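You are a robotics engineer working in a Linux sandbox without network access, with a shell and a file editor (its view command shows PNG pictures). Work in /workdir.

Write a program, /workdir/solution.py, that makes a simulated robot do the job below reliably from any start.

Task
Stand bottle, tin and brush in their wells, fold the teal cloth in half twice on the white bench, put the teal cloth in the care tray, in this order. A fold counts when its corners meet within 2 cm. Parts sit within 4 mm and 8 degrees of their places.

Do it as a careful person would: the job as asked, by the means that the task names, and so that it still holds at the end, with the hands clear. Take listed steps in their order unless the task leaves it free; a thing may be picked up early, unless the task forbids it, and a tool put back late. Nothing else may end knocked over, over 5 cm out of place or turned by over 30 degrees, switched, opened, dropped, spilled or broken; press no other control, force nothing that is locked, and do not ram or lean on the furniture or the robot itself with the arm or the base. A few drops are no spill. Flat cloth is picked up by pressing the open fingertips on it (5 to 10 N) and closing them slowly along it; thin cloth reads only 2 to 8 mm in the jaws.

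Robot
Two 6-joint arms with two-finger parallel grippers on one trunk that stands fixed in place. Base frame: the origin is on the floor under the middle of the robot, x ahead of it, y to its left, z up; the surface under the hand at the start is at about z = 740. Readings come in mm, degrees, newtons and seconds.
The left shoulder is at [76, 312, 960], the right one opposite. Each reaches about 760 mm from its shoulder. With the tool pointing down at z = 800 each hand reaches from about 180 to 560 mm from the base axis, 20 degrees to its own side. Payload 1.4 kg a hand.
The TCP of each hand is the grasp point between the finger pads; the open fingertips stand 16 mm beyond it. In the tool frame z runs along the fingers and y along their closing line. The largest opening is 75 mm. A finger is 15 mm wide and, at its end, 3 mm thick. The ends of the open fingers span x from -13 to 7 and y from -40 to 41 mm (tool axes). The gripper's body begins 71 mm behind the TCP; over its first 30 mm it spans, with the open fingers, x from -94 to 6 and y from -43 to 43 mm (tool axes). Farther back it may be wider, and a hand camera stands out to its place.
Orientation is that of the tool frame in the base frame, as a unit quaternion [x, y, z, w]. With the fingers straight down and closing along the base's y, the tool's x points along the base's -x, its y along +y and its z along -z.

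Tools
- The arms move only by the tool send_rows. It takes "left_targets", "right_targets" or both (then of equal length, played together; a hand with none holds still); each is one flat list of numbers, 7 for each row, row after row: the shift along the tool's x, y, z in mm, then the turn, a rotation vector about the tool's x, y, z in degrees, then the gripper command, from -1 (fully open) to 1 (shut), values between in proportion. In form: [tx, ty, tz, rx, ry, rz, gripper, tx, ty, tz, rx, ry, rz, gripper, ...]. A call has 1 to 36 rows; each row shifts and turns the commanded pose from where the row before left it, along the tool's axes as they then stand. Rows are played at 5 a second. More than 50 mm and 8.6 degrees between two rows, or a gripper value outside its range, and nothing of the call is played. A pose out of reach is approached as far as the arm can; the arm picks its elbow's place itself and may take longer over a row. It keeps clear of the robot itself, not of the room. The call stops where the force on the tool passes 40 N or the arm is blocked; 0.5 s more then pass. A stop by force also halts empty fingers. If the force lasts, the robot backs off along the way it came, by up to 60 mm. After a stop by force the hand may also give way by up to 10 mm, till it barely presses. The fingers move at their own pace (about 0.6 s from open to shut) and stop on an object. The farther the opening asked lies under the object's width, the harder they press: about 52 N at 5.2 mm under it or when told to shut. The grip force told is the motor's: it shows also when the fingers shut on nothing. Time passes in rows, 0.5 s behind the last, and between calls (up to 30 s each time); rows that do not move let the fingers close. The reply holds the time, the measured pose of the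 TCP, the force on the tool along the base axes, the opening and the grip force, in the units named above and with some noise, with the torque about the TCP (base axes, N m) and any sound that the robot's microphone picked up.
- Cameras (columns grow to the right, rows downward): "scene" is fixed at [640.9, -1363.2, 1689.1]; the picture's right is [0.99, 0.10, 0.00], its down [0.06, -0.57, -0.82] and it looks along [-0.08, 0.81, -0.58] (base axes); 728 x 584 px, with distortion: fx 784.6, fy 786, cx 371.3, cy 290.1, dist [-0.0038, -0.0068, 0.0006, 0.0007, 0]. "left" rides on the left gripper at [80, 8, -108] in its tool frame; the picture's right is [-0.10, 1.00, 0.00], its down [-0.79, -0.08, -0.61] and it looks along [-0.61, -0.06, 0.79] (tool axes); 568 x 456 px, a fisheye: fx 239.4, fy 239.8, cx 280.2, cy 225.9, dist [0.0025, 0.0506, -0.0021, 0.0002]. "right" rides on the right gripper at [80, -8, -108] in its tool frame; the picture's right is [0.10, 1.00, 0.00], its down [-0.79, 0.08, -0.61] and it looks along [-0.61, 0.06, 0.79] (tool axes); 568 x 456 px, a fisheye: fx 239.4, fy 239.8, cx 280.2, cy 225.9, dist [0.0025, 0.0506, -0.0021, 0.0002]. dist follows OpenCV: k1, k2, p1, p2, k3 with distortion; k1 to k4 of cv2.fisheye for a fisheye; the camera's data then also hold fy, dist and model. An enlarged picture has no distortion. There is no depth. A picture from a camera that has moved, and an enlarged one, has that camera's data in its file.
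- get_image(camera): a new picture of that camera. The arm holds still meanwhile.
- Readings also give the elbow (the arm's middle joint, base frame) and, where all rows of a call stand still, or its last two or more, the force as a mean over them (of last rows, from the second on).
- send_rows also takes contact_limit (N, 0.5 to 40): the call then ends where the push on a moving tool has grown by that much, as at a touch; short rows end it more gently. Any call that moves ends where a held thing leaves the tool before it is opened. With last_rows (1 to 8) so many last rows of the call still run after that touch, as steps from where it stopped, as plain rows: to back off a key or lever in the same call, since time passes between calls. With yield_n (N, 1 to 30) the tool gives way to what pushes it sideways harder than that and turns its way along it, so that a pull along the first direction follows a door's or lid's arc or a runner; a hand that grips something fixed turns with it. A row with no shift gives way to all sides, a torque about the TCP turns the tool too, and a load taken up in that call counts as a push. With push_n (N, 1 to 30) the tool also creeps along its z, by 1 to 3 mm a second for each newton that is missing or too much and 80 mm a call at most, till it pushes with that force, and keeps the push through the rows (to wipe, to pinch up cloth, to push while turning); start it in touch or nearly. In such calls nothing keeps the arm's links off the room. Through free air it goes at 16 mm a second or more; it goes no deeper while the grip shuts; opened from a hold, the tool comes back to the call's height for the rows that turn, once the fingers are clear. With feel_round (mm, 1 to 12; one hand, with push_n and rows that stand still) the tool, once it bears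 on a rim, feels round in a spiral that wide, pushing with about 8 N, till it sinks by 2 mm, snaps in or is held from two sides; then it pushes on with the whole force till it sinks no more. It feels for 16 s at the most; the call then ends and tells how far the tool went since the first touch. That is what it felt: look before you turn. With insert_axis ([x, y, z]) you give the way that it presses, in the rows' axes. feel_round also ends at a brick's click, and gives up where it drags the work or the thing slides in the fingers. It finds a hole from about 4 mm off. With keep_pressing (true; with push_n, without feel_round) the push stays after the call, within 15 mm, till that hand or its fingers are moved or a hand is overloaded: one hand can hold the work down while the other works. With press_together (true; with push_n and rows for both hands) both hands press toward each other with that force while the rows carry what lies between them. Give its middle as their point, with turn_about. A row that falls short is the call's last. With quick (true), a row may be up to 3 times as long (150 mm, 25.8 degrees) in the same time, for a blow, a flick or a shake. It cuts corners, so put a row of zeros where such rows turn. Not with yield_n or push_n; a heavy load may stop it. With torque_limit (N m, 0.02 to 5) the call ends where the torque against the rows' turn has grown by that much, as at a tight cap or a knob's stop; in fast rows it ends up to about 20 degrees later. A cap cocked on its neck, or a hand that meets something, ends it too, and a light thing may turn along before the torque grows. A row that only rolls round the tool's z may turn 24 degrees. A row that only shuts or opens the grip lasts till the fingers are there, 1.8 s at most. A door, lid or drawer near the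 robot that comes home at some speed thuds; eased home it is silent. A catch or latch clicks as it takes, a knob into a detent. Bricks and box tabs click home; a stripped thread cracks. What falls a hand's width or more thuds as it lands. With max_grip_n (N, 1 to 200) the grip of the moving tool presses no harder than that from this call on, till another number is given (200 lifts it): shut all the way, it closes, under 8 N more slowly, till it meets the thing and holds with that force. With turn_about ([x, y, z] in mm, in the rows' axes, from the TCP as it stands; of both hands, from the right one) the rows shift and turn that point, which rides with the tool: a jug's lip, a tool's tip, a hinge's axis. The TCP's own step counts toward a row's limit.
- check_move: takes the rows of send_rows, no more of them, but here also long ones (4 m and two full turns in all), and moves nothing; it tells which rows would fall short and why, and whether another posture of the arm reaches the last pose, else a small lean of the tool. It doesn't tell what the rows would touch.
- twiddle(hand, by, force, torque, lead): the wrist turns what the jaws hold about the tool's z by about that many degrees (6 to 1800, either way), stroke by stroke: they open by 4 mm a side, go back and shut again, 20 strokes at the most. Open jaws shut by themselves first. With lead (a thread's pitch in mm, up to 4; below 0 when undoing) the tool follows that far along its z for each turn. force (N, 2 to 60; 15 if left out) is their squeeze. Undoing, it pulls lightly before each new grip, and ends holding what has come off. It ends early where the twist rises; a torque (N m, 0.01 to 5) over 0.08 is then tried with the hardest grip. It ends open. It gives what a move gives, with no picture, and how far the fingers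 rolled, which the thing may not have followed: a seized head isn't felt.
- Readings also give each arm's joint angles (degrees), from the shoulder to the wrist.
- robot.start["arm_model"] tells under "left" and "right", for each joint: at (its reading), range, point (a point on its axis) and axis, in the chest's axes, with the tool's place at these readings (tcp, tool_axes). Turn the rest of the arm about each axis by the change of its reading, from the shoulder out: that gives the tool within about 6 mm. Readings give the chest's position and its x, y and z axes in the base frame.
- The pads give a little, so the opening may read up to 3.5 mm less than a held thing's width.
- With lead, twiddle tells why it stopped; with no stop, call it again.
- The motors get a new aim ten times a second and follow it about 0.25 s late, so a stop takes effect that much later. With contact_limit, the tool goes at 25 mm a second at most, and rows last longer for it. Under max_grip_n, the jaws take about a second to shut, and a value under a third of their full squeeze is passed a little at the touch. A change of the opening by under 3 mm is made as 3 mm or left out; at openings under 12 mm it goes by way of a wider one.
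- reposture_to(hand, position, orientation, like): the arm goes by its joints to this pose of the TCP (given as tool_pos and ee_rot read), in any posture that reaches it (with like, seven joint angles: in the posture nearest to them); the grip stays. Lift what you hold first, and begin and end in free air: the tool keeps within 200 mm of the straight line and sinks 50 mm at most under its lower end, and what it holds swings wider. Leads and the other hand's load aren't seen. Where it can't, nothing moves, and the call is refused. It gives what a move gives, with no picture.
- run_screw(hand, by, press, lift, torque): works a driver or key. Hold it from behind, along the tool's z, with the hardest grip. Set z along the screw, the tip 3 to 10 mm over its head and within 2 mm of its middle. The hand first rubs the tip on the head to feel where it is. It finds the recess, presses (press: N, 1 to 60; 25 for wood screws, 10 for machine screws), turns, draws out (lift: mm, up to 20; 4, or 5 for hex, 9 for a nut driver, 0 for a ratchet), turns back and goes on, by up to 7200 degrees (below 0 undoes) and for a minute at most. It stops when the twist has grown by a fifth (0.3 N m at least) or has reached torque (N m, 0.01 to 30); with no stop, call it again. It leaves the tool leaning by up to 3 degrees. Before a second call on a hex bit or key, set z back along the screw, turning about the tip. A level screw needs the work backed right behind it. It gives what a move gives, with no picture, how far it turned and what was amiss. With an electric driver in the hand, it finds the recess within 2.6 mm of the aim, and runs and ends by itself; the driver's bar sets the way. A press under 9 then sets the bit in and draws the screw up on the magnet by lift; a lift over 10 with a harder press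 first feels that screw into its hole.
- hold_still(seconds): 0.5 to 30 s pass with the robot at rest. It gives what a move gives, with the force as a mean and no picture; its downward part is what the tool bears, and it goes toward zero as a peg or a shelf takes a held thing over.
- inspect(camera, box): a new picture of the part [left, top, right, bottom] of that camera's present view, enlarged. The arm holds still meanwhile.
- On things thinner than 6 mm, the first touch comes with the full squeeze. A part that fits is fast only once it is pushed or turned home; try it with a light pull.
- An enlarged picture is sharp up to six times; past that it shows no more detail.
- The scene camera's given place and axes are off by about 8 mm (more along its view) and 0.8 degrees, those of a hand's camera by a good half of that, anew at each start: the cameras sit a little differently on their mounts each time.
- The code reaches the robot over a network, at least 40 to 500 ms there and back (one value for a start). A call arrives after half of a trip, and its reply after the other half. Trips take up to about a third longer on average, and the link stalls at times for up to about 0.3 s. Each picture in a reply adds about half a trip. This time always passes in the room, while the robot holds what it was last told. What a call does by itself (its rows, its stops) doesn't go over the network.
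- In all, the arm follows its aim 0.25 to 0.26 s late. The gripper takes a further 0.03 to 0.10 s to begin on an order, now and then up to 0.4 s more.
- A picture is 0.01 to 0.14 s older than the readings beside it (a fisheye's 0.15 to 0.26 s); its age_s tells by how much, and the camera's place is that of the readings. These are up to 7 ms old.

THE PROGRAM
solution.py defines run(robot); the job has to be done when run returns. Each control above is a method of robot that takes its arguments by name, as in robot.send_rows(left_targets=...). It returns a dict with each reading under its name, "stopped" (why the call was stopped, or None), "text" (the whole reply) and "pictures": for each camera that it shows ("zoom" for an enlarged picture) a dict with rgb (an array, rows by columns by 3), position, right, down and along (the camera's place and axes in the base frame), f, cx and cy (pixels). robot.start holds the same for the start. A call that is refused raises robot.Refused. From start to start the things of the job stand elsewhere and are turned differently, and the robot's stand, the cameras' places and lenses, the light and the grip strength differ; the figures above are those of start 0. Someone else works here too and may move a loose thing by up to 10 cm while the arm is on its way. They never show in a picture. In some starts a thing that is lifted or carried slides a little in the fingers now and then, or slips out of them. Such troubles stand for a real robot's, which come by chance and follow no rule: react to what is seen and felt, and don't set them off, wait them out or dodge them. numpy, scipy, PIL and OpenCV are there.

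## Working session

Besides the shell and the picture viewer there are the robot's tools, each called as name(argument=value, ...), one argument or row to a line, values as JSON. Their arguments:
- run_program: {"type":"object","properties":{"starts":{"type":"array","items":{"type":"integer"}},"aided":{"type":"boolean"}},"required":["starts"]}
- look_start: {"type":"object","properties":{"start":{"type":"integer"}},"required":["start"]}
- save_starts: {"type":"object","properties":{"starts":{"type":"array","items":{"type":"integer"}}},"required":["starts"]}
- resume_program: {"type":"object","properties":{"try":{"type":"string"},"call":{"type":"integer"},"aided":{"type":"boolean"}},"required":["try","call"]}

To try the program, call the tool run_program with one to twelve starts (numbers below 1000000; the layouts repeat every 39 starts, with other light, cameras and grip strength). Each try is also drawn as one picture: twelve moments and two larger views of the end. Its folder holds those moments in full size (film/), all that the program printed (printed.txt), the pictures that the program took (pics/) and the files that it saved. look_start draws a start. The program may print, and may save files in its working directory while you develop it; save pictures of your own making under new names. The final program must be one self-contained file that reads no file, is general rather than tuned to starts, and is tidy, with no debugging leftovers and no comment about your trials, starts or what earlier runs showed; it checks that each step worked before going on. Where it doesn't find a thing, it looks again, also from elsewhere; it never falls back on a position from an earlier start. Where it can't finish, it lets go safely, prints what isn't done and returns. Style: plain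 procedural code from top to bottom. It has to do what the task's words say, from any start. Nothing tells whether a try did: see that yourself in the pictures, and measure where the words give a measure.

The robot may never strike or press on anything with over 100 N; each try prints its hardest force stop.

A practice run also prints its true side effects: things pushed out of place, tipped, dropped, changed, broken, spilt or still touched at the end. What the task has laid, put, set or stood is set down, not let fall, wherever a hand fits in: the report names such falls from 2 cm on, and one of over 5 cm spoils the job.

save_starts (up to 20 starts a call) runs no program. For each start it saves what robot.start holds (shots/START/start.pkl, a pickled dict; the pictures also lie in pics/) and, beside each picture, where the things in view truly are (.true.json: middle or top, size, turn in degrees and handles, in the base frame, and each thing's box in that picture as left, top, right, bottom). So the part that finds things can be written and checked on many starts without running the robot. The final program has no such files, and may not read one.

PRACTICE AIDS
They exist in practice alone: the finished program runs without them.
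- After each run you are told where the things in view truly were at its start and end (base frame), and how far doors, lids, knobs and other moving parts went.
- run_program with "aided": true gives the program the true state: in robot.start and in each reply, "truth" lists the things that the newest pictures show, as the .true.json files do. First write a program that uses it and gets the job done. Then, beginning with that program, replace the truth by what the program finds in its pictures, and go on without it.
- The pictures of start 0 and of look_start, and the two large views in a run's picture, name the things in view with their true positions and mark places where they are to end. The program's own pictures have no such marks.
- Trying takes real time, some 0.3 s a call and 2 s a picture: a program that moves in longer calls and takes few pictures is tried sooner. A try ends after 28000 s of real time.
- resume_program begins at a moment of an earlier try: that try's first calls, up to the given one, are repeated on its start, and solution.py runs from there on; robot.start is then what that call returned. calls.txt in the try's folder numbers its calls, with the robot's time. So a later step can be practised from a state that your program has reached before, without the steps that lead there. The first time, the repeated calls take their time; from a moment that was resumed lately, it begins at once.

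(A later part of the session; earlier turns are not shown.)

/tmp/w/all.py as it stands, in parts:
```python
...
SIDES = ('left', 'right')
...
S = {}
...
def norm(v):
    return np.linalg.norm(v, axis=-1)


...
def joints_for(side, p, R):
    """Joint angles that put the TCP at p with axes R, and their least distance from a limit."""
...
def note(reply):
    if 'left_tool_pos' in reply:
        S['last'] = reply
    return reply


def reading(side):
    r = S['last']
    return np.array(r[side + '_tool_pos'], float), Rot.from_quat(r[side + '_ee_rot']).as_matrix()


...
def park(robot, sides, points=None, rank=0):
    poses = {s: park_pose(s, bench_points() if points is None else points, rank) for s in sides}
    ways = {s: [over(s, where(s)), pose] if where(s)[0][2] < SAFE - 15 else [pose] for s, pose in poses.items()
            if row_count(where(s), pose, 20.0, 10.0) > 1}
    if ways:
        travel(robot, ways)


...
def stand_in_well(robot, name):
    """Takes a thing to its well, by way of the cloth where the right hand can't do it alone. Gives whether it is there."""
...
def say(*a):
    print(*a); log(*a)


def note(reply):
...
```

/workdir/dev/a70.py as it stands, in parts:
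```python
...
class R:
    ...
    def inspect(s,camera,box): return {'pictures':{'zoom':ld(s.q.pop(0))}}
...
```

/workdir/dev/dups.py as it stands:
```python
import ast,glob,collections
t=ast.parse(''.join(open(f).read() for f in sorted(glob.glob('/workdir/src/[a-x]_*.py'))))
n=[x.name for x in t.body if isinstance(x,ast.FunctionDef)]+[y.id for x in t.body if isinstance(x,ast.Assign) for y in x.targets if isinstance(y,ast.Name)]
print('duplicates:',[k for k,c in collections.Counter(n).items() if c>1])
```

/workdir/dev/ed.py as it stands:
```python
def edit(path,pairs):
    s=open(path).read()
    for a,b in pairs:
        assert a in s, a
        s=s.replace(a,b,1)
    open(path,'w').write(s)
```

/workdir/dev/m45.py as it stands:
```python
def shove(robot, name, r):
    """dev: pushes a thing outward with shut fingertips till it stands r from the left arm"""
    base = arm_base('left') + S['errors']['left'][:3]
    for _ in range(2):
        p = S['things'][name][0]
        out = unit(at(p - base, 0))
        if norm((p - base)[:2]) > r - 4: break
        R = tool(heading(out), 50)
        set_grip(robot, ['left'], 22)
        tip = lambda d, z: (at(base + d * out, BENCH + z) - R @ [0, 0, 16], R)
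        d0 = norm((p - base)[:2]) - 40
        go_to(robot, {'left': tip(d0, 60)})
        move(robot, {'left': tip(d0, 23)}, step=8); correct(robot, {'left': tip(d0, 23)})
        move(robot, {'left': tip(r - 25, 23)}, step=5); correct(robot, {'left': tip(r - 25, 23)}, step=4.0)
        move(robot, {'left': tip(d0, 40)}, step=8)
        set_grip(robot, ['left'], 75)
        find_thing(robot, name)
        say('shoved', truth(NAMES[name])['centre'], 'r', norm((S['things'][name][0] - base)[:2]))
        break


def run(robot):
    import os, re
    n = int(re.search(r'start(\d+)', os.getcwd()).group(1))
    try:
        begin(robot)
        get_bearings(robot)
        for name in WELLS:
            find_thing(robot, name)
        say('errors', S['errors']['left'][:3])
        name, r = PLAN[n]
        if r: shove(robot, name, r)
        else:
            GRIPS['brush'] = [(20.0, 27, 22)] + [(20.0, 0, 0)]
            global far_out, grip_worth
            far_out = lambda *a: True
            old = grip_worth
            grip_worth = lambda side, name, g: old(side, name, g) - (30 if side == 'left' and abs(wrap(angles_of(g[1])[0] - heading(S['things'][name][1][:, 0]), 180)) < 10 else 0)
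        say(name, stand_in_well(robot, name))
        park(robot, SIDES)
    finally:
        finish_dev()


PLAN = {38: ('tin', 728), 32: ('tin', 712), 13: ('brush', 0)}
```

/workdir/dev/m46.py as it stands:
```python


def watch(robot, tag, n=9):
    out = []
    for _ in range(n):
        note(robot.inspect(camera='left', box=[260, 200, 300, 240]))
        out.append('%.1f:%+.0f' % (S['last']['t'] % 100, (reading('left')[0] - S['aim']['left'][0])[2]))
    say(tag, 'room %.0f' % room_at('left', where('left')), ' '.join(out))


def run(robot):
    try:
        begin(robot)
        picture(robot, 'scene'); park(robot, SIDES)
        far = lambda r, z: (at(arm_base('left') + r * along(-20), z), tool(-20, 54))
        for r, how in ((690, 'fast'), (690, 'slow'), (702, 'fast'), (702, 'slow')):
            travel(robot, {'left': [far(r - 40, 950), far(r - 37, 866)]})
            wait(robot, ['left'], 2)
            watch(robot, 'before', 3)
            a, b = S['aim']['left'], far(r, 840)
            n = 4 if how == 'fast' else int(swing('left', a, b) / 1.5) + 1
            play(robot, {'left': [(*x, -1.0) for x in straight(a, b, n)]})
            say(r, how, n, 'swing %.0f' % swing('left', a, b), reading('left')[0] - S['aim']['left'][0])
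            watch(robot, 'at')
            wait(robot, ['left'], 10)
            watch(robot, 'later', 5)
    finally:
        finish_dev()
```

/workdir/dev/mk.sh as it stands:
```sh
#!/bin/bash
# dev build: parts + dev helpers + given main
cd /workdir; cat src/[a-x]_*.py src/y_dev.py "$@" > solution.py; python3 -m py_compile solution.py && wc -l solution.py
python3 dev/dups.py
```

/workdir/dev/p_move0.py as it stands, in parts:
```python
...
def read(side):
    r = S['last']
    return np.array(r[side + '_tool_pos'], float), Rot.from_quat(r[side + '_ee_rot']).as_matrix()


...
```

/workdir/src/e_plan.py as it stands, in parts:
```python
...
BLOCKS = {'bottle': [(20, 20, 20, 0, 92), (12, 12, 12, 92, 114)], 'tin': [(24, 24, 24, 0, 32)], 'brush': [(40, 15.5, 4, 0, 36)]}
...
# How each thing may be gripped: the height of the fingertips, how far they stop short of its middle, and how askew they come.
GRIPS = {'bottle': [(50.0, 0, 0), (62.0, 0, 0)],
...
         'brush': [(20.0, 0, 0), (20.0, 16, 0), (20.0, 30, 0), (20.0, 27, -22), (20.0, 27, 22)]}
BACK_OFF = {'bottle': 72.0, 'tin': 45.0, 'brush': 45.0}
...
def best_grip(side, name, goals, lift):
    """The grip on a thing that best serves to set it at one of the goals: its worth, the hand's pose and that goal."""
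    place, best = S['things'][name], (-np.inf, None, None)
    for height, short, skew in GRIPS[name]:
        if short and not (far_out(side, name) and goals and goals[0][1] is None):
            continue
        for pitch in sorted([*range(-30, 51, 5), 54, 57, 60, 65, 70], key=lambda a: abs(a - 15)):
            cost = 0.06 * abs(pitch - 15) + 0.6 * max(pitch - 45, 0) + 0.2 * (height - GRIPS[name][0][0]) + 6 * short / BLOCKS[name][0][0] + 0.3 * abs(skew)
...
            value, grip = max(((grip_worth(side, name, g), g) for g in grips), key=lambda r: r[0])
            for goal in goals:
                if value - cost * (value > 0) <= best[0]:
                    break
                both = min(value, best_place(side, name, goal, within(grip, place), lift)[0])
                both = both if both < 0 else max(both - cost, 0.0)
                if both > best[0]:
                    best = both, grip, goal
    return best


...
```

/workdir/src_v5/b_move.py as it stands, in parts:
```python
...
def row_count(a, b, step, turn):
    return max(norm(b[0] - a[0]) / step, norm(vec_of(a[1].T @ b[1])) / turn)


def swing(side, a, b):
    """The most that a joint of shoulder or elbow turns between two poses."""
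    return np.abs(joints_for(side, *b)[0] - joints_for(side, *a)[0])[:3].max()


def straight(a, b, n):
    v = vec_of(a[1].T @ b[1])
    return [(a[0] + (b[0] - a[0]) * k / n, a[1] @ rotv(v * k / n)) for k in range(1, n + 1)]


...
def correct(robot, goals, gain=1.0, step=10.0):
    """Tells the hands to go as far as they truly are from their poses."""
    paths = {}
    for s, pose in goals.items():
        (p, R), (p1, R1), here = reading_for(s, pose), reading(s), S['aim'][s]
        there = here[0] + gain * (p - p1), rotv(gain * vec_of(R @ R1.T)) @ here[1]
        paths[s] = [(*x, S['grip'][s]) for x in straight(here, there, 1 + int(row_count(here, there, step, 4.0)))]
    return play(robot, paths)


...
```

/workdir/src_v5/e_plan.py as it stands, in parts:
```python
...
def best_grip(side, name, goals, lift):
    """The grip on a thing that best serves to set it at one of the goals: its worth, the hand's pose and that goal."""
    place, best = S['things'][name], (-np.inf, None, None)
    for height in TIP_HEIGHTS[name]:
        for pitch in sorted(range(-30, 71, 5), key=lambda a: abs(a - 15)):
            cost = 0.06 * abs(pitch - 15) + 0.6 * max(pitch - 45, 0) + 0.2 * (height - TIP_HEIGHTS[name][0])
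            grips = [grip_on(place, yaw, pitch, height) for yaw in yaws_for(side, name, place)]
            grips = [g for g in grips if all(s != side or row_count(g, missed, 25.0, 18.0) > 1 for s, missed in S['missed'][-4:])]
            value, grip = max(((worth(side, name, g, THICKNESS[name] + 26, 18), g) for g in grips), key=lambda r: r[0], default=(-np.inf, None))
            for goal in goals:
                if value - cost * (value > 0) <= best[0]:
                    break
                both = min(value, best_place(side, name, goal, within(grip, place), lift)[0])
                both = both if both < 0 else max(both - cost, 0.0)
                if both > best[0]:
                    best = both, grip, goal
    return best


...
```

run_program(
  starts=[32],
  aided=true,
)

```text
start 32: the program ran to its end; ended at 51 s after 86 calls; force stops 0; side effects: none; picture: runs/105_start32/film.png
truly, at the start (base frame, mm): polish bottle middle [495.0, 374.0, 797.0], turned 24.0 degrees; wax tin middle [687.0, 378.0, 756.0], turned -178.0 degrees; upholstery brush middle [445.0, 485.0, 758.0], turned -170.0 degrees; teal cloth middle [541.0, 135.0, 741.0], its own corners [[365.0, 313.0, 741.0], [367.0, -31.0, 741.0], [708.0, -36.0, 741.0], [707.0, 308.0, 741.0]], 100% lying open; white bench top [645.0, 135.0, 740.0], turned -90.0 degrees; care tray top [461.0, -175.0, 744.0], turned -90.0 degrees; care tray middle [495.0, -175.0, 752.0], turned -90.0 degrees
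truly, at the end (base frame, mm): polish bottle middle [495.0, 374.0, 797.0], turned 24.0 degrees; wax tin middle [687.0, 378.0, 756.0], turned -178.0 degrees; upholstery brush middle [445.0, 485.0, 758.0], turned -170.0 degrees; teal cloth middle [541.0, 135.0, 741.0], its own corners [[365.0, 313.0, 741.0], [367.0, -31.0, 741.0], [708.0, -36.0, 741.0], [707.0, 308.0, 741.0]], 100% lying open; white bench top [645.0, 135.0, 740.0], turned -90.0 degrees; care tray top [461.0, -175.0, 744.0], turned -90.0 degrees; care tray middle [495.0, -175.0, 752.0], turned -90.0 degrees; notebook middle [865.0, -285.0, 746.0], turned -10.0 degrees
before room 18 8.1:+4 8.1:+4 8.1:+4
690 fast 4 swing 24 [-4.3  1.9 -8.7]
at room 7 9.9:-9 9.9:-9 9.9:-9 9.9:-9 9.9:-9 9.9:-9 9.9:-9 9.9:-9 9.9:-9
later room 7 13.6:-7 13.6:-7 13.6:-7 13.6:-7 13.6:-7
before room 19 17.3:-6 17.3:-6 17.3:-6
690 slow 17 swing 24 [ 2.6 -0.8  7.1]
at room 6 21.6:+7 21.6:+7 21.6:+7 21.6:+7 21.6:+7 21.6:+7 21.6:+7 21.6:+7 21.6:+7
later room 6 25.3:+7 25.3:+7 25.3:+7 25.3:+7 25.3:+7
before room 15 28.9:-6 28.9:-6 28.9:-6
702 fast 4 swing 41 [0. 0. 0.]
at room -5 31.1:+0 31.1:+0 31.1:+0 31.1:+0 31.1:+0 31.1:+0 31.1:+0 31.1:+0 31.1:+0
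later room -4 34.8:+10 34.8:+10 34.8:+10 34.8:+10 34.8:+10
before room 17 39.0:+0 39.0:+0 39.0:+0
702 slow 31 swing 46 [ -7.1   1.8 -19.6]
at room -4 46.3:-20 46.3:-20 46.3:-20 46.3:-20 46.3:-20 46.3:-20 46.3:-20 46.3:-20 46.3:-20
later room -6 50.0:-18 50.0:-18 50.0:-18 50.0:-18 50.0:-18
```

```bash
cd /workdir && python3 - <<'EOF'
s=open('dev/m46.py').read()
s=s.replace("""        note(robot.inspect(camera='left', box=[260, 200, 300, 240]))
        out.append('%.1f:%+.0f' % (S['last']['t'] % 100, (reading('left')[0] - S['aim']['left'][0])[2]))
""","""        r = robot.inspect(camera='left', box=[260, 200, 300, 240])
        p, R = S['aim']['left']
        out.append('%+.0f' % (np.array(r['pictures']['zoom']['position']) - p - R @ [80, 8, -108])[2])
""").replace("((690, 'fast'), (690, 'slow'), (702, 'fast'), (702, 'slow'))","((670, 'fast'), (685, 'fast'), (685, 'slow'), (695, 'fast'), (695, 'slow'))").replace("n=9","n=12")
open('dev/m46.py','w').write(s)
EOF
dev/mk.sh dev/m46.py; grep -A1 "TEXT" runs/105_start32/log.txt | cut -c1-250 | head
```

```text
2513 solution.py
duplicates: []
     TEXT ['left hand out of reach, approached as far as the arm can: row 31 (row 31: the arm is stretched; short by 3.0 mm and 0.0 degrees)']
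702 slow 31 swing 46 [ -7.1   1.8 -19.6]
```

run_program(
  starts=[32],
  aided=true,
)

```text
start 32: the program ran to its end; ended at 57 s after 122 calls; force stops 0; side effects: none; picture: runs/106_start32/film.png
truly, at the start (base frame, mm): polish bottle middle [495.0, 374.0, 797.0], turned 24.0 degrees; wax tin middle [687.0, 378.0, 756.0], turned -178.0 degrees; upholstery brush middle [445.0, 485.0, 758.0], turned -170.0 degrees; teal cloth middle [541.0, 135.0, 741.0], its own corners [[365.0, 313.0, 741.0], [367.0, -31.0, 741.0], [708.0, -36.0, 741.0], [707.0, 308.0, 741.0]], 100% lying open; white bench top [645.0, 135.0, 740.0], turned -90.0 degrees; care tray top [461.0, -175.0, 744.0], turned -90.0 degrees; care tray middle [495.0, -175.0, 752.0], turned -90.0 degrees
truly, at the end (base frame, mm): polish bottle middle [495.0, 374.0, 797.0], turned 24.0 degrees; wax tin middle [687.0, 378.0, 756.0], turned -178.0 degrees; upholstery brush middle [445.0, 485.0, 758.0], turned -170.0 degrees; teal cloth middle [541.0, 135.0, 741.0], its own corners [[365.0, 313.0, 741.0], [367.0, -31.0, 741.0], [708.0, -36.0, 741.0], [707.0, 308.0, 741.0]], 100% lying open; white bench top [645.0, 135.0, 740.0], turned -90.0 degrees; care tray top [461.0, -175.0, 744.0], turned -90.0 degrees; care tray middle [495.0, -175.0, 752.0], turned -90.0 degrees; notebook middle [865.0, -285.0, 746.0], turned -10.0 degrees
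before room 23 +3 +3 +3
670 fast 4 swing 18 [-0.5 -0.3  3.6]
at room 15 +2 +2 +2 +2 +2 +2 +2 +2 +2 +2 +2 +2
later room 15 +2 +2 +2 +2 +2
before room 20 +2 +2 +2
685 fast 4 swing 22 [-1.6  1.4 -4.7]
at room 8 -2 -1 +1 +2 +1 -1 -1 -1 -1 -1 -1 -1
later room 8 -1 -1 -1 -1 -1
before room 19 +1 +1 +1
685 slow 15 swing 21 [-0.4 -0.5  1.3]
at room 9 +0 +0 +0 +0 +0 +0 +0 +0 +0 +0 +0 +0
later room 9 +0 +0 +0 +0 +0
before room 17 +1 +1 +1
695 fast 4 swing 27 [-0.9  0.1 -5.2]
at room 3 -6 -10 -16 -22 -28 -28 -12 -5 -3 -3 -3 -3
later room 3 -6 -6 -6 -6 -6
before room 17 -5 -5 -5
695 slow 18 swing 27 [ -6.    1.5 -11.8]
at room 3 -4 -2 -2 -3 -3 -3 -3 -5 -5 -5 -5 -5
later room 3 -5 -5 -5 -5 -5
```

```bash
cd /workdir && python3 - <<'EOF'
import sys; sys.path.insert(0,'dev'); from ed import edit
edit('src/b_move.py',[
("""    \"\"\"Tells the hands to go as far as they truly are from their poses.\"\"\"
""","""    \"\"\"Tells the hands to go as far as they truly are from their poses. A stretched arm goes slowly and is left to swing out.\"\"\"
"""),
("""        paths[s] = [(*x, S['grip'][s]) for x in straight(here, there, 1 + int(row_count(here, there, step, 4.0)))]
""","""        stretched = int(joints_for(s, *there)[0][2] < 48)
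        rows = straight(here, there, 1 + int(max(row_count(here, there, step, 4.0), stretched * swing(s, here, there) / 1.5)))
        paths[s] = [(*x, S['grip'][s]) for x in rows + rows[-1:] * 8 * stretched]
"""),
])
s=open('dev/m45.py').read()
a=s.index("        name, r = PLAN[n]"); b=s.index("    finally:")
s=s[:a]+"""        for name, r in PLAN[n]:
            if r: shove(robot, name, r)
            say(name, stand_in_well(robot, name))
        park(robot, SIDES)
"""+s[b:]
s=s.replace("PLAN = {38: ('tin', 728), 32: ('tin', 712), 13: ('brush', 0)}","PLAN = {38: [('tin', 724)], 32: [('bottle', 0), ('tin', 714)], 3037: [('bottle', 0), ('tin', 0), ('brush', 0)]}")
open('dev/m45.py','w').write(s)
EOF
dev/mk.sh dev/m45.py
```

```text
2527 solution.py
duplicates: []
```

run_program(
  starts=[38,32,3037],
  aided=true,
)

```text
start 38: the program ran to its end; ended at 143 s after 93 calls; force stops 0; side effects: none; picture: runs/107_start38/film.png
truly, at the start (base frame, mm): polish bottle middle [377.0, 232.0, 797.0], turned -61.0 degrees; wax tin middle [712.0, 150.0, 756.0], turned 19.0 degrees; upholstery brush middle [538.0, 304.0, 758.0], turned -164.0 degrees; teal cloth middle [458.0, 11.0, 741.0], its own corners [[269.0, 175.0, 741.0], [297.0, -167.0, 741.0], [637.0, -147.0, 741.0], [610.0, 195.0, 741.0]], 100% lying open; white bench top [595.0, -15.0, 740.0], turned -90.0 degrees; care tray top [411.0, -325.0, 744.0], turned -90.0 degrees; care tray middle [445.0, -325.0, 752.0], turned -90.0 degrees
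truly, at the end (base frame, mm): polish bottle middle [377.0, 232.0, 797.0], turned -61.0 degrees; wax tin middle [803.0, 134.0, 756.0], turned 40.0 degrees; upholstery brush middle [538.0, 304.0, 758.0], turned -164.0 degrees; teal cloth middle [458.0, 11.0, 741.0], its own corners [[269.0, 175.0, 741.0], [297.0, -167.0, 741.0], [637.0, -147.0, 741.0], [610.0, 195.0, 741.0]], 100% lying open; white bench top [595.0, -15.0, 740.0], turned -90.0 degrees; care tray top [411.0, -325.0, 744.0], turned -90.0 degrees; care tray middle [445.0, -325.0, 752.0], turned -90.0 degrees
errors [ 19.7 -15.3  -1. ]
shoved [773.0, 139.0, 756.0] r 717.7962904998772
The fingers got no proper hold of the tin.
tin False

start 32: the program ran to its end; ended at 267 s after 195 calls; force stops 0; side effects: none; picture: runs/107_start32/film.png
truly, at the start (base frame, mm): polish bottle middle [495.0, 374.0, 797.0], turned 24.0 degrees; wax tin middle [687.0, 378.0, 756.0], turned -178.0 degrees; upholstery brush middle [445.0, 485.0, 758.0], turned -170.0 degrees; teal cloth middle [541.0, 135.0, 741.0], its own corners [[365.0, 313.0, 741.0], [367.0, -31.0, 741.0], [708.0, -36.0, 741.0], [707.0, 308.0, 741.0]], 100% lying open; white bench top [645.0, 135.0, 740.0], turned -90.0 degrees; care tray top [461.0, -175.0, 744.0], turned -90.0 degrees; care tray middle [495.0, -175.0, 752.0], turned -90.0 degrees
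truly, at the end (base frame, mm): polish bottle middle [605.0, -94.0, 801.0], turned -37.0 degrees; wax tin middle [733.0, 384.0, 756.0], turned 175.0 degrees; upholstery brush middle [445.0, 485.0, 758.0], turned -170.0 degrees; teal cloth middle [540.0, 135.0, 741.0], its own corners [[364.0, 311.0, 741.0], [367.0, -31.0, 741.0], [708.0, -35.0, 741.0], [703.0, 309.0, 741.0]], 100% lying open; white bench top [645.0, 135.0, 740.0], turned -90.0 degrees; care tray top [461.0, -175.0, 744.0], turned -90.0 degrees; care tray middle [495.0, -175.0, 752.0], turned -90.0 degrees
errors [-25.9  -4.7  -2.7]
bottle True
shoved [733.0, 384.0, 756.0] r 706.9854061345787
The fingers got no proper hold of the tin.
tin False

start 3037: the program ran to its end; ended at 328 s after 263 calls; force stops 0; side effects: none; picture: runs/107_start3037/film.png
truly, at the start (base frame, mm): polish bottle middle [292.0, 376.0, 797.0], turned 74.0 degrees; wax tin middle [446.0, 465.0, 756.0], turned -152.0 degrees; upholstery brush middle [643.0, 392.0, 758.0], turned 28.0 degrees; teal cloth middle [419.0, 97.0, 741.0], its own corners [[255.0, 286.0, 741.0], [234.0, -57.0, 741.0], [574.0, -84.0, 741.0], [596.0, 258.0, 741.0]], 100% lying open; white bench top [545.0, 85.0, 740.0], turned -90.0 degrees; care tray top [361.0, -225.0, 744.0], turned -90.0 degrees; care tray middle [395.0, -225.0, 752.0], turned -90.0 degrees
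truly, at the end (base frame, mm): polish bottle middle [506.0, -143.0, 801.0], turned -9.0 degrees; wax tin middle [507.0, -202.0, 760.0], turned 163.0 degrees; upholstery brush middle [505.0, -285.0, 762.0], turned 90.0 degrees; teal cloth middle [419.0, 97.0, 741.0], its own corners [[255.0, 286.0, 741.0], [234.0, -57.0, 741.0], [574.0, -84.0, 741.0], [596.0, 258.0, 741.0]], 100% lying open; white bench top [545.0, 85.0, 740.0], turned -90.0 degrees; care tray top [361.0, -225.0, 744.0], turned -90.0 degrees; care tray middle [395.0, -225.0, 752.0], turned -90.0 degrees
errors [-17.5 -13.2  -1.5]
bottle True
tin True
brush True
```

```bash
cd /workdir; for n in 38 32; do echo == $n; awk '/shoved/{f=1} f' runs/107_start$n/log.txt | grep -v "picture" | cut -c1-170 | head -44; done; grep "PLAN brush" runs/107_start3037/log.txt
```

```text
== 38
shoved [773.0, 139.0, 756.0] r 717.7962904998772
spot tin scene False [779.5 129.  740. ] 0.9962731527179688
  FIT free tin [0.94] foot [780.3 128.5 739.8] tilt [-0. -0.]  true [773.0, 139.0, 756.0] tilt 0 err [  7.3 -10.5  -0.2]
PLAN tin left -2.0478650536857685 [780.3 128.5 739.8] [385.9 -11.9 741.5]
  #58 t85.2 l n1 p[321.  300.1 999. ] d[ 0.8  0.1 -0.8] dR[0.1 0.3 0.1] F[1.8 0.2 0. ] w75.0 g0.1  
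  #59 t89.4 l n17 p[736.9 139.4 918.7] d[0.7 0.5 3.9] dR[-0.1 -0.4  0. ] F[ 1.7 -0.6  1.2] w75.0 g0.1  
  #60 t90.3 l n1 p[736.8 139.4 918.5] d[0.4 0.3 2.5] dR[-0.1 -0.2  0.1] F[ 0.3 -0.6  0.6] w75.0 g0.0  
  FIT free tin [0.9] foot [780.7 126.7 739.5] tilt [0.  0.1]  true [773.0, 139.0, 756.0] tilt 0 err [  7.7 -12.3  -0.5]
  #63 t92.5 l n4 p[736.3 137.4 804. ] d[-0.2  0.1  6.8] dR[ 0.1 -0.1  0.1] F[-10.    2.8   2.7] w75.0 g0.1  
  #64 t93.4 l n1 p[736.2 137.6 803.6] d[-0.3  0.3  4.3] dR[-0.1 -0.   0. ] F[-1.2  0.4  1.1] w75.0 g0.0  
  FIT free tin [0.87] foot [775.1 128.1 740. ] tilt [-0.1  0. ]  true [773.0, 139.0, 756.0] tilt 0 err [  2.  -10.9   0. ]
  #67 t98.4 l n18 p[756.9 131.2 778.7] d[ 0.4 -1.1  2.3] dR[-0.2 -0.4 -0.1] F[-4.4  0.9  0.8] w75.0 g0.0  
  #68 t102.3 l n16 p[766.7 128.9 774.8] d[ 0.3 -2.3  3.3] dR[-0.1 -0.3 -0.2] F[-4.5  1.3  1. ] w75.0 g0.1  
  FIT free tin [0.53] foot [777.1 127.8 740.5] tilt [-0.4  0.3]  true [773.0, 139.0, 756.0] tilt 0 err [  4.  -11.1   0.5]
  #70 t104.4 l n5 p[729.2 138.2 792. ] d[-0.6  0.4 -7.5] dR[0.1 0.8 0.2] F[ 8.9 -2.5 -2.6] w75.0 g0.1  
  #71 t108.7 l n18 p[320.5 296.  999.4] d[ 0.6 -4.2 -0.7] dR[ 0.   0.4 -0.2] F[ 4.1 -0.5  2.7] w75.0 g0.1  
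spot tin scene False [779.5 129.  740. ] 0.9962731527179688
  FIT free tin [0.93] foot [780.3 128.5 739.8] tilt [-0. -0.]  true [773.0, 139.0, 756.0] tilt 0 err [  7.3 -10.5  -0.2]
PLAN tin left -5.0 [780.3 128.5 739.8] [385.9 -11.9 741.5]
  #74 t114.8 l n1 p[320.4 296.2 999.2] d[ 0.3 -2.7 -0.7] dR[ 0.   0.4 -0.2] F[ 1.1 -0.2  0.8] w75.0 g0.1  
  #75 t118.7 l n16 p[728.7 146.9 915.2] d[-1.5  6.6  0.2] dR[0.3 0.4 0.3] F[-4.2  0.6 -1.2] w75.0 g0.1  
  #76 t119.7 l n1 p[728.7 146.9 915.3] d[-1.   4.6  0.2] dR[0.2 0.3 0.2] F[-3.2  1.3 -0.6] w75.0 g0.1  
  FIT free tin [0.92] foot [780.3 126.7 739.5] tilt [0. 0.]  true [773.0, 139.0, 756.0] tilt 0 err [  7.3 -12.3  -0.5]
  #79 t121.9 l n4 p[731.3 138.3 804.2] d[ 1.  -0.3  3.5] dR[ 0.2 -0.2 -0.1] F[-0.1 -0.2  0.4] w75.0 g0.1  
  #80 t122.8 l n1 p[730.9 137.4 804.1] d[ 0.3 -1.1  2.4] dR[ 0.1 -0.  -0.1] F[ 0.2  0.1 -0.1] w75.0 g0.1  
  FIT free tin [0.88] foot [774.6 127.5 740.2] tilt [-0.1  0.2]  true [773.0, 139.0, 756.0] tilt 0 err [  1.6 -11.5   0.2]
  #83 t124.8 l n3 p[750.4 134.  783.4] d[ 0.7 -0.5  1.4] dR[-0.3 -0.4  0.1] F[-11.4   2.1   2.1] w75.0 g0.1  
  #84 t128.5 l n15 p[760.5 130.8 777.5] d[ 0.6 -0.6  1.5] dR[-0.5 -0.4  0.2] F[-5.1  1.6  0.8] w75.0 g0.1  
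  FIT free tin [0.78] foot [777.2 127.2 740. ] tilt [-0.3  0.4]  true [773.0, 139.0, 756.0] tilt 0 err [  4.1 -11.7  -0. ]
  #86 t131.6 l n10 p[763.6 130.2 777. ] d[ 0.9 -0.9  1.7] dR[-0.6 -0.3  0.2] F[-4.8  1.2  1.1] w75.0 g0.1  
  #87 t132.9 l n1 p[763.9 130.1 777. ] d[ 1.2 -1.   1.7] dR[-0.6 -0.2  0.4] F[-1.5  0.7  0.6] w0.0 g42.1  
  #88 t134.0 l n2 p[763.8 130.1 776.9] d[ 1.1 -1.   1.6] dR[-0.6 -0.2  0.4] F[-1.8  0.8  1.1] w0.0 g42.3  
  #89 t135.5 l n2 p[762.8 130.1 774.9] d[ 0.2 -1.  -0.4] dR[-0.4  0.1  0.2] F[-1.2 -0.1  0.8] w75.0 g0.0  
  #90 t137.3 l n5 p[723.9 139.  788.4] d[ -2.1   0.1 -11.5] dR[0.2 1.  0.1] F[ 7.3 -2.3 -2. ] w75.0 g0.1  
  #91 t141.8 l n18 p[322.  298.2 997.3] d[ 2.1 -1.9 -2.8] dR[ 0.1  0.4 -0.1] F[-3.6  1.  -3.5] w75.0 g0.1  
spot tin scene False [810. 124. 740.] 0.9950113629461169
  FIT free tin [0.93] foot [810.6 123.5 739.8] tilt [-0.1  0. ]  true [803.0, 134.0, 756.0] tilt 0 err [  7.6 -10.5  -0.2]
PLAN tin left -29.668309050332027 [810.6 123.5 739.8] [385.9 -11.9 741.5]
tin False
real time 204.9924840927124
== 32
shoved [733.0, 384.0, 756.0] r 706.9854061345787
spot tin scene False [734.5 378.  740. ] 0.9998181811246005
  FIT free tin [0.93] foot [736.2 377.5 739.6] tilt [-0.  0.]  true [733.0, 384.0, 756.0] tilt 0 err [ 3.2 -6.5 -0.4]
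PLAN tin left 5.995970404293191 [736.2 377.5 739.6] [433.5  27.7 741.5]
  #129 t148.9 l n1 p[251.5 301.9 999.9] d[ 0.8  1.3 -0.2] dR[-0.2 -0.1  0.2] F[0.8 0.9 0.2] w75.0 g0.0  
  #130 t152.7 l n16 p[686.2 371.6 918.9] d[-0.7 -0.3  3.6] dR[ 0.3 -0.3 -0.1] F[-8.6 -0.7 -0.8] w75.0 g0.1  
  #131 t153.5 l n1 p[686.1 371.4 919.4] d[-0.5 -0.4  3. ] dR[ 0.1 -0.3 -0.1] F[ 1.6 -0.3  1.4] w75.0 g0.0  
  FIT free tin [0.89] foot [738.  380.4 742.2] tilt [-0.2 -0.2]  true [733.0, 384.0, 756.0] tilt 0 err [ 5.  -3.6  2.2]
  #134 t155.1 l n4 p[687.8 374.3 806.9] d[-1.  -0.4  0.9] dR[ 0.1  0.2 -0.1] F[1.7 0.8 0.8] w75.0 g0.1  
  #135 t155.9 l n1 p[687.8 374.5 807.2] d[-0.7 -0.1  0.9] dR[ 0.1  0.1 -0. ] F[ 0.2 -0.5 -0.1] w75.0 g0.0  
  FIT free tin [0.88] foot [735.8 380.2 741.1] tilt [-0.2 -0.3]  true [733.0, 384.0, 756.0] tilt 0 err [ 2.8 -3.9  1.1]
  #138 t160.4 l n18 p[710.5 378.3 784.6] d[-1.8  0.8 -1.2] dR[0.  0.1 0.1] F[-0.9 -0.5  1.2] w75.0 g0.0  
  #139 t164.0 l n15 p[724.8 379.5 780.9] d[1.3 1.7 0.4] dR[ 0.  -0.2  0.1] F[ 7.2  1.3 -0.7] w75.0 g0.2  
  FIT free tin [0.8] foot [745.6 380.3 741. ] tilt [ 0.3 -0.4]  true [733.0, 384.0, 756.0] tilt 0 err [12.7 -3.8  1. ]
  #141 t167.8 l n15 p[722.9 378.3 755.1] d[ -8.4   1.1 -22.4] dR[-0.3  2.1 -0. ] F[11.5  3.  -3.1] w75.0 g0.1  
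  #142 t170.9 l n13 p[730.5 378.7 769.9] d[ -9.3   1.1 -27.2] dR[-0.4  2.6  0.1] F[ 8.2  0.4 -4.2] w75.0 g0.1  
  #143 t172.3 l n1 p[737.9 379.3 792.6] d[-0.8  1.9 -5.3] dR[-0.3  0.2  0.1] F[ 4.2  0.4 -1. ] w0.0 g41.2  
  #144 t173.3 l n2 p[737.8 379.3 792.5] d[-0.9  1.9 -5.4] dR[-0.3  0.3  0.1] F[ 4.   0.8 -1.7] w0.0 g41.6  
  #145 t174.7 l n2 p[738.6 379.8 794.6] d[-0.   2.4 -3.4] dR[-0.2 -0.1  0.2] F[ 4.6  0.4 -0.8] w75.0 g0.1  
  #146 t177.2 l n7 p[705.5 375.7 843.6] d[ 5.2  0.4 22.5] dR[ 0.4 -3.5 -0.1] F[-11.3  -0.9   2.3] w75.0 g0.1  stopped in row 7 (left hand): the arm was blocked; the comma
  #147 t181.9 l n18 p[244.7 300.5 988. ] d[-5.7  0.3 -9.4] dR[-0.4  5.3  0.4] F[-1.2 -0.9 -3.4] w75.0 g0.0  stopped in row 18 (left hand): the arm was blocked; the comman
spot tin scene False [734.5 378.  740. ] 0.9998181811246005
  FIT free tin [0.92] foot [736.2 377.5 739.6] tilt [-0.  0.]  true [733.0, 384.0, 756.0] tilt 0 err [ 3.2 -6.5 -0.4]
PLAN tin left -5.0 [736.2 377.5 739.6] [433.5  27.7 741.5]
  #150 t187.0 l n1 p[251.8 299.9 992.8] d[ 7.1 -0.5  3.9] dR[ 0.  -1.6 -0.1] F[-1.7  1.3 -2.8] w75.0 g0.1  
  #151 t191.0 l n17 p[701.6 368.7 943.3] d[ 9.6 -3.6 27.8] dR[-0.2 -1.  -0.3] F[-4.5 -0.9  1.3] w75.0 g0.1  
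  #152 t191.8 l n1 p[704.6 369.1 948.2] d[10.1 -2.  24. ] dR[ 0.  -1.9 -0.2] F[7.2 0.8 2.8] w75.0 g0.1  
  FIT free tin [0.9] foot [737.5 380.6 739.2] tilt [ 0.5 -0.2]  true [733.0, 384.0, 756.0] tilt 0 err [ 4.7 -3.5 -0.8]
  #155 t193.5 l n4 p[705.3 372.2 813.9] d[11.6 -3.1 13.8] dR[-0.  -1.2 -0. ] F[-14.   -0.9   1.1] w75.0 g0.1  
  #156 t194.3 l n1 p[707.6 373.3 818.4] d[10.6 -1.  13.9] dR[ 0.  -1.5 -0. ] F[-1.4 -0.5  0.1] w75.0 g0.0  
  FIT free tin [0.96] foot [739.3 380.4 741.5] tilt [-0.1 -0.2]  true [733.0, 384.0, 756.0] tilt 0 err [ 6.3 -3.6  1.5]
  #159 t198.6 l n17 p[724.2 378.8 788.4] d[14.1 -0.5 18.5] dR[ 0.1 -2.1  0.2] F[-1.3 -1.3 -0.7] w75.0 g0.2  
  #160 t202.2 l n15 p[724.7 378.9 753.4] d[ 6.4 -1.2 -3.2] dR[-0.2  0.2  0.2] F[10.2  1.3 -2.7] w75.0 g0.0  
  FIT free tin [0.0] foot [739.3 380.4 741.5] tilt [-0.1 -0.2]  true [733.0, 384.0, 756.0] tilt 0 err [ 6.3 -3.6  1.5]
  #162 t204.4 l n5 p[704.2 375.7 825. ] d[16.9  1.2 41.6] dR[ 0.7 -5.8 -0.1] F[-13.2  -1.    2.3] w75.0 g0.0  stopped in row 5 (left hand): the arm was blocked; the comma
  #163 t208.6 l n18 p[252.7 301.8 994.5] d[ 2.3  1.5 -4.1] dR[-0.5  3.1  0.3] F[ 2.   1.5 -1.5] w75.0 g0.0  
spot tin scene False [734.5 378.  740. ] 0.9998181811246005
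  FIT free tin [0.92] foot [736.2 377.5 739.7] tilt [-0.  0.]  true [733.0, 384.0, 756.0] tilt 0 err [ 3.2 -6.5 -0.3]
PLAN tin left -6.020031913723528 [736.2 377.5 739.7] [433.5  27.7 741.5]
  #166 t213.8 l n1 p[253.5 302.  993.3] d[ 2.4  1.3 -4. ] dR[-0.2  2.1  0.3] F[-1.7 -0.2 -4.4] w75.0 g0.2  
  #167 t217.8 l n17 p[697.4 346.1 912.8] d[ 3.2  0.  -2.2] dR[ 0.   0.8 -0.3] F[7.4 0.5 3.5] w75.0 g0.0  
  #168 t218.6 l n1 p[696.  346.1 909.1] d[ 0.7  0.  -5.1] dR[-0.   1.1 -0.2] F[ 5.6 -0.7  1.9] w75.0 g0.0  
  FIT free tin [0.9] foot [742.  376.9 743.6] tilt [-0.2 -0.4]  true [733.0, 384.0, 756.0] tilt 0 err [ 9.  -7.2  3.6]
  #171 t220.2 l n4 p[698.5 345.4 795.4] d[-1.7  0.1 -6.7] dR[-0.1  1.3 -0.2] F[-0.3 -0.2  0.7] w75.0 g0.1  
PLAN brush left 23.196887453343308 [646.6 382.2 740.8] [386.5 -11.9 741.5]
PLAN brush right 23.580861711502337 [390.4 -16.3 741.5] [ 504.4 -290.8  744. ]
```

```bash
cd /workdir && python3 - <<'EOF'
import sys; sys.path.insert(0,'dev'); from ed import edit
edit('src/e_plan.py',[
("""GRIPS = {'bottle': [(50.0, 0, 0), (62.0, 0, 0)],
         'tin': [(19.5, 0, 0), (19.5, 5, 0), (23.0, 6, 0)],
""","""GRIPS = {'bottle': [(50.0, 0, 0), (62.0, 0, 0)], 'tin': [(19.5, 0, 0)],
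"""),
("6 * short / BLOCKS[name][0][0] + 0.3 * abs(skew)","0.15 * short + 0.3 * abs(skew)"),
("sorted([*range(-30, 51, 5), 54, 57, 60, 65, 70], key","sorted(range(-30, 71, 5), key"),
])
s=open('dev/m45.py').read()
a=s.index("PLAN = {")
s=s[:a]+"PLAN = {13: [('bottle', 0), ('tin', 0), ('brush', 728)], 28: [('bottle', 0), ('tin', 0), ('brush', 700)], 20: [('bottle', 0)]}\n"
s=s.replace("d0 = norm((p - base)[:2]) - 40","d0 = norm((p - base)[:2]) - 60").replace("tip(r - 25, 23)","tip(r - 45, 21)")
open('dev/m45.py','w').write(s)
EOF
dev/mk.sh dev/m45.py; diff src_v5/e_plan.py src/e_plan.py
```

```text
2526 solution.py
duplicates: []
8c8,10
< TIP_HEIGHTS = {'bottle': (50.0, 62.0), 'tin': (19.5,), 'brush': (20.0,)}
---
> # How each thing may be gripped: the height of the fingertips, how far they stop short of its middle, and how askew they come.
> GRIPS = {'bottle': [(50.0, 0, 0), (62.0, 0, 0)], 'tin': [(19.5, 0, 0)],
>          'brush': [(20.0, 0, 0), (20.0, 16, 0), (20.0, 30, 0), (20.0, 27, -22), (20.0, 27, 22)]}
106c108
< def grip_on(place, yaw, pitch, height):
---
> def grip_on(place, yaw, pitch, height, short=0.0, skew=0.0):
108c110
<     R = tool(yaw, pitch)
---
>     R = tool(yaw + skew, pitch)
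111c113
<     return tips + drop * UP - at(R @ [0, 0, 9], 0), R
---
>     return tips + drop * UP - at(R @ [0, 0, 9], 0) - short * along(yaw), R
163a166,176
> def far_out(side, name, reach=500):
>     return norm((S['things'][name][0] - arm_base(side))[:2]) > reach
> 
> 
> def grip_worth(side, name, grip):
>     """The worth of a grip, which comes last among those that will do if one like it has lately failed."""
>     value = worth(side, name, grip, THICKNESS[name] + 26, 18)
>     misses = sum(s == side and row_count(grip, missed, 25.0, 18.0) <= 1 for s, missed in S['missed'][-4:])
>     return min(value, 0.0) - 5 * misses if misses else value
> 
> 
167c180,182
<     for height in TIP_HEIGHTS[name]:
---
>     for height, short, skew in GRIPS[name]:
>         if short and not (far_out(side, name) and goals and goals[0][1] is None):
>             continue
169,172c184,186
<             cost = 0.06 * abs(pitch - 15) + 0.6 * max(pitch - 45, 0) + 0.2 * (height - TIP_HEIGHTS[name][0])
<             grips = [grip_on(place, yaw, pitch, height) for yaw in yaws_for(side, name, place)]
<             grips = [g for g in grips if all(s != side or row_count(g, missed, 25.0, 18.0) > 1 for s, missed in S['missed'][-4:])]
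<             value, grip = max(((worth(side, name, g, THICKNESS[name] + 26, 18), g) for g in grips), key=lambda r: r[0], default=(-np.inf, None))
---
>             cost = 0.06 * abs(pitch - 15) + 0.6 * max(pitch - 45, 0) + 0.2 * (height - GRIPS[name][0][0]) + 0.15 * short + 0.3 * abs(skew)
>             grips = [grip_on(place, yaw, pitch, height, short, skew) for yaw in yaws_for(side, name, place)]
>             value, grip = max(((grip_worth(side, name, g), g) for g in grips), key=lambda r: r[0])
203a218,225
> def swept(side, a, b, n):
>     """Poses on a straight line that turn the way round which the wrist can follow, even if that is the longer one."""
>     p, R = straight(a, b, 2)[0]
>     spins = [joints_for(side, *pose)[0][5] for pose in (a, b, (p, R))]
>     middle = p, (R if abs(spins[2] - np.mean(spins[:2])) < 90 else rotv(180 * UP) @ R)
>     return straight(a, middle, n // 2) + straight(middle, b, n // 2)
> 
> 
213c235
<         for k, (p, R) in enumerate(straight(start, end, 8), 1):
---
>         for k, (p, R) in enumerate(swept(side, start, end, 8), 1):
```

run_program(
  starts=[13,28,20],
  aided=true,
)

```text
start 13: the program ran to its end; ended at 328 s after 282 calls; force stops 0; side effects: none; picture: runs/108_start13/film.png
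truly, at the start (base frame, mm): polish bottle middle [408.0, 389.0, 797.0], turned 58.0 degrees; wax tin middle [569.0, 365.0, 756.0], turned 34.0 degrees; upholstery brush middle [701.0, 131.0, 758.0], turned 0.0 degrees; teal cloth middle [433.0, -13.0, 741.0], its own corners [[236.0, 141.0, 741.0], [281.0, -200.0, 741.0], [621.0, -161.0, 741.0], [575.0, 180.0, 741.0]], 100% lying open; white bench top [545.0, -15.0, 740.0], turned -90.0 degrees; care tray top [361.0, -325.0, 744.0], turned -90.0 degrees; care tray middle [395.0, -325.0, 752.0], turned -90.0 degrees
truly, at the end (base frame, mm): polish bottle middle [506.0, -244.0, 801.0], turned -28.0 degrees; wax tin middle [506.0, -303.0, 760.0], turned 24.0 degrees; upholstery brush middle [505.0, -385.0, 762.0], turned 90.0 degrees; teal cloth middle [433.0, -14.0, 741.0], its own corners [[237.0, 139.0, 741.0], [281.0, -200.0, 741.0], [621.0, -161.0, 741.0], [573.0, 179.0, 741.0]], 100% lying open; white bench top [545.0, -15.0, 740.0], turned -90.0 degrees; care tray top [361.0, -325.0, 744.0], turned -90.0 degrees; care tray middle [395.0, -325.0, 752.0], turned -90.0 degrees
errors [-10.1 -10.   -1.6]
bottle True
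tin True
shoved [766.0, 128.0, 758.0] r 720.5662807732803
brush True

start 28: the program ran to its end; ended at 366 s after 268 calls; force stops 0; side effects: none; picture: runs/108_start28/film.png
truly, at the start (base frame, mm): polish bottle middle [346.0, 192.0, 797.0], turned 123.0 degrees; wax tin middle [283.0, 331.0, 756.0], turned 102.0 degrees; upholstery brush middle [698.0, 212.0, 758.0], turned -43.0 degrees; teal cloth middle [493.0, -50.0, 741.0], its own corners [[306.0, 116.0, 741.0], [330.0, -227.0, 741.0], [671.0, -210.0, 741.0], [647.0, 133.0, 741.0]], 100% lying open; white bench top [595.0, -65.0, 740.0], turned -90.0 degrees; care tray top [411.0, -375.0, 744.0], turned -90.0 degrees; care tray middle [445.0, -375.0, 752.0], turned -90.0 degrees
truly, at the end (base frame, mm): polish bottle middle [556.0, -294.0, 801.0], turned 58.0 degrees; wax tin middle [556.0, -353.0, 760.0], turned 80.0 degrees; upholstery brush middle [554.0, -435.0, 762.0], turned -90.0 degrees; teal cloth middle [493.0, -50.0, 741.0], its own corners [[306.0, 116.0, 741.0], [330.0, -227.0, 741.0], [671.0, -210.0, 741.0], [647.0, 133.0, 741.0]], 100% lying open; white bench top [595.0, -65.0, 740.0], turned -90.0 degrees; care tray top [411.0, -375.0, 744.0], turned -90.0 degrees
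errors [37.9  5.   0.3]
bottle True
tin True
shoved [750.0, 187.0, 758.0] r 689.6764699340956
brush True

start 20: the program ran to its end; ended at 136 s after 119 calls; force stops 0; side effects: none; picture: runs/108_start20/film.png
truly, at the start (base frame, mm): polish bottle middle [772.0, 242.0, 797.0], turned 103.0 degrees; wax tin middle [569.0, 413.0, 756.0], turned 44.0 degrees; upholstery brush middle [495.0, 292.0, 758.0], turned 69.0 degrees; teal cloth middle [529.0, 42.0, 741.0], its own corners [[342.0, 208.0, 741.0], [366.0, -135.0, 741.0], [707.0, -117.0, 741.0], [683.0, 225.0, 741.0]], 100% lying open; white bench top [645.0, 35.0, 740.0], turned -90.0 degrees; care tray top [461.0, -275.0, 744.0], turned -90.0 degrees; care tray middle [495.0, -275.0, 752.0], turned -90.0 degrees
truly, at the end (base frame, mm): polish bottle middle [606.0, -194.0, 801.0], turned 41.0 degrees; wax tin middle [569.0, 413.0, 756.0], turned 44.0 degrees; upholstery brush middle [495.0, 292.0, 758.0], turned 69.0 degrees; teal cloth middle [529.0, 42.0, 741.0], its own corners [[342.0, 208.0, 741.0], [366.0, -135.0, 741.0], [707.0, -117.0, 741.0], [683.0, 225.0, 741.0]], 100% lying open; white bench top [645.0, 35.0, 740.0], turned -90.0 degrees; care tray top [461.0, -275.0, 744.0], turned -90.0 degrees; care tray middle [495.0, -275.0, 752.0], turned -90.0 degrees
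errors [15.  18.4 -0.5]
bottle True
```

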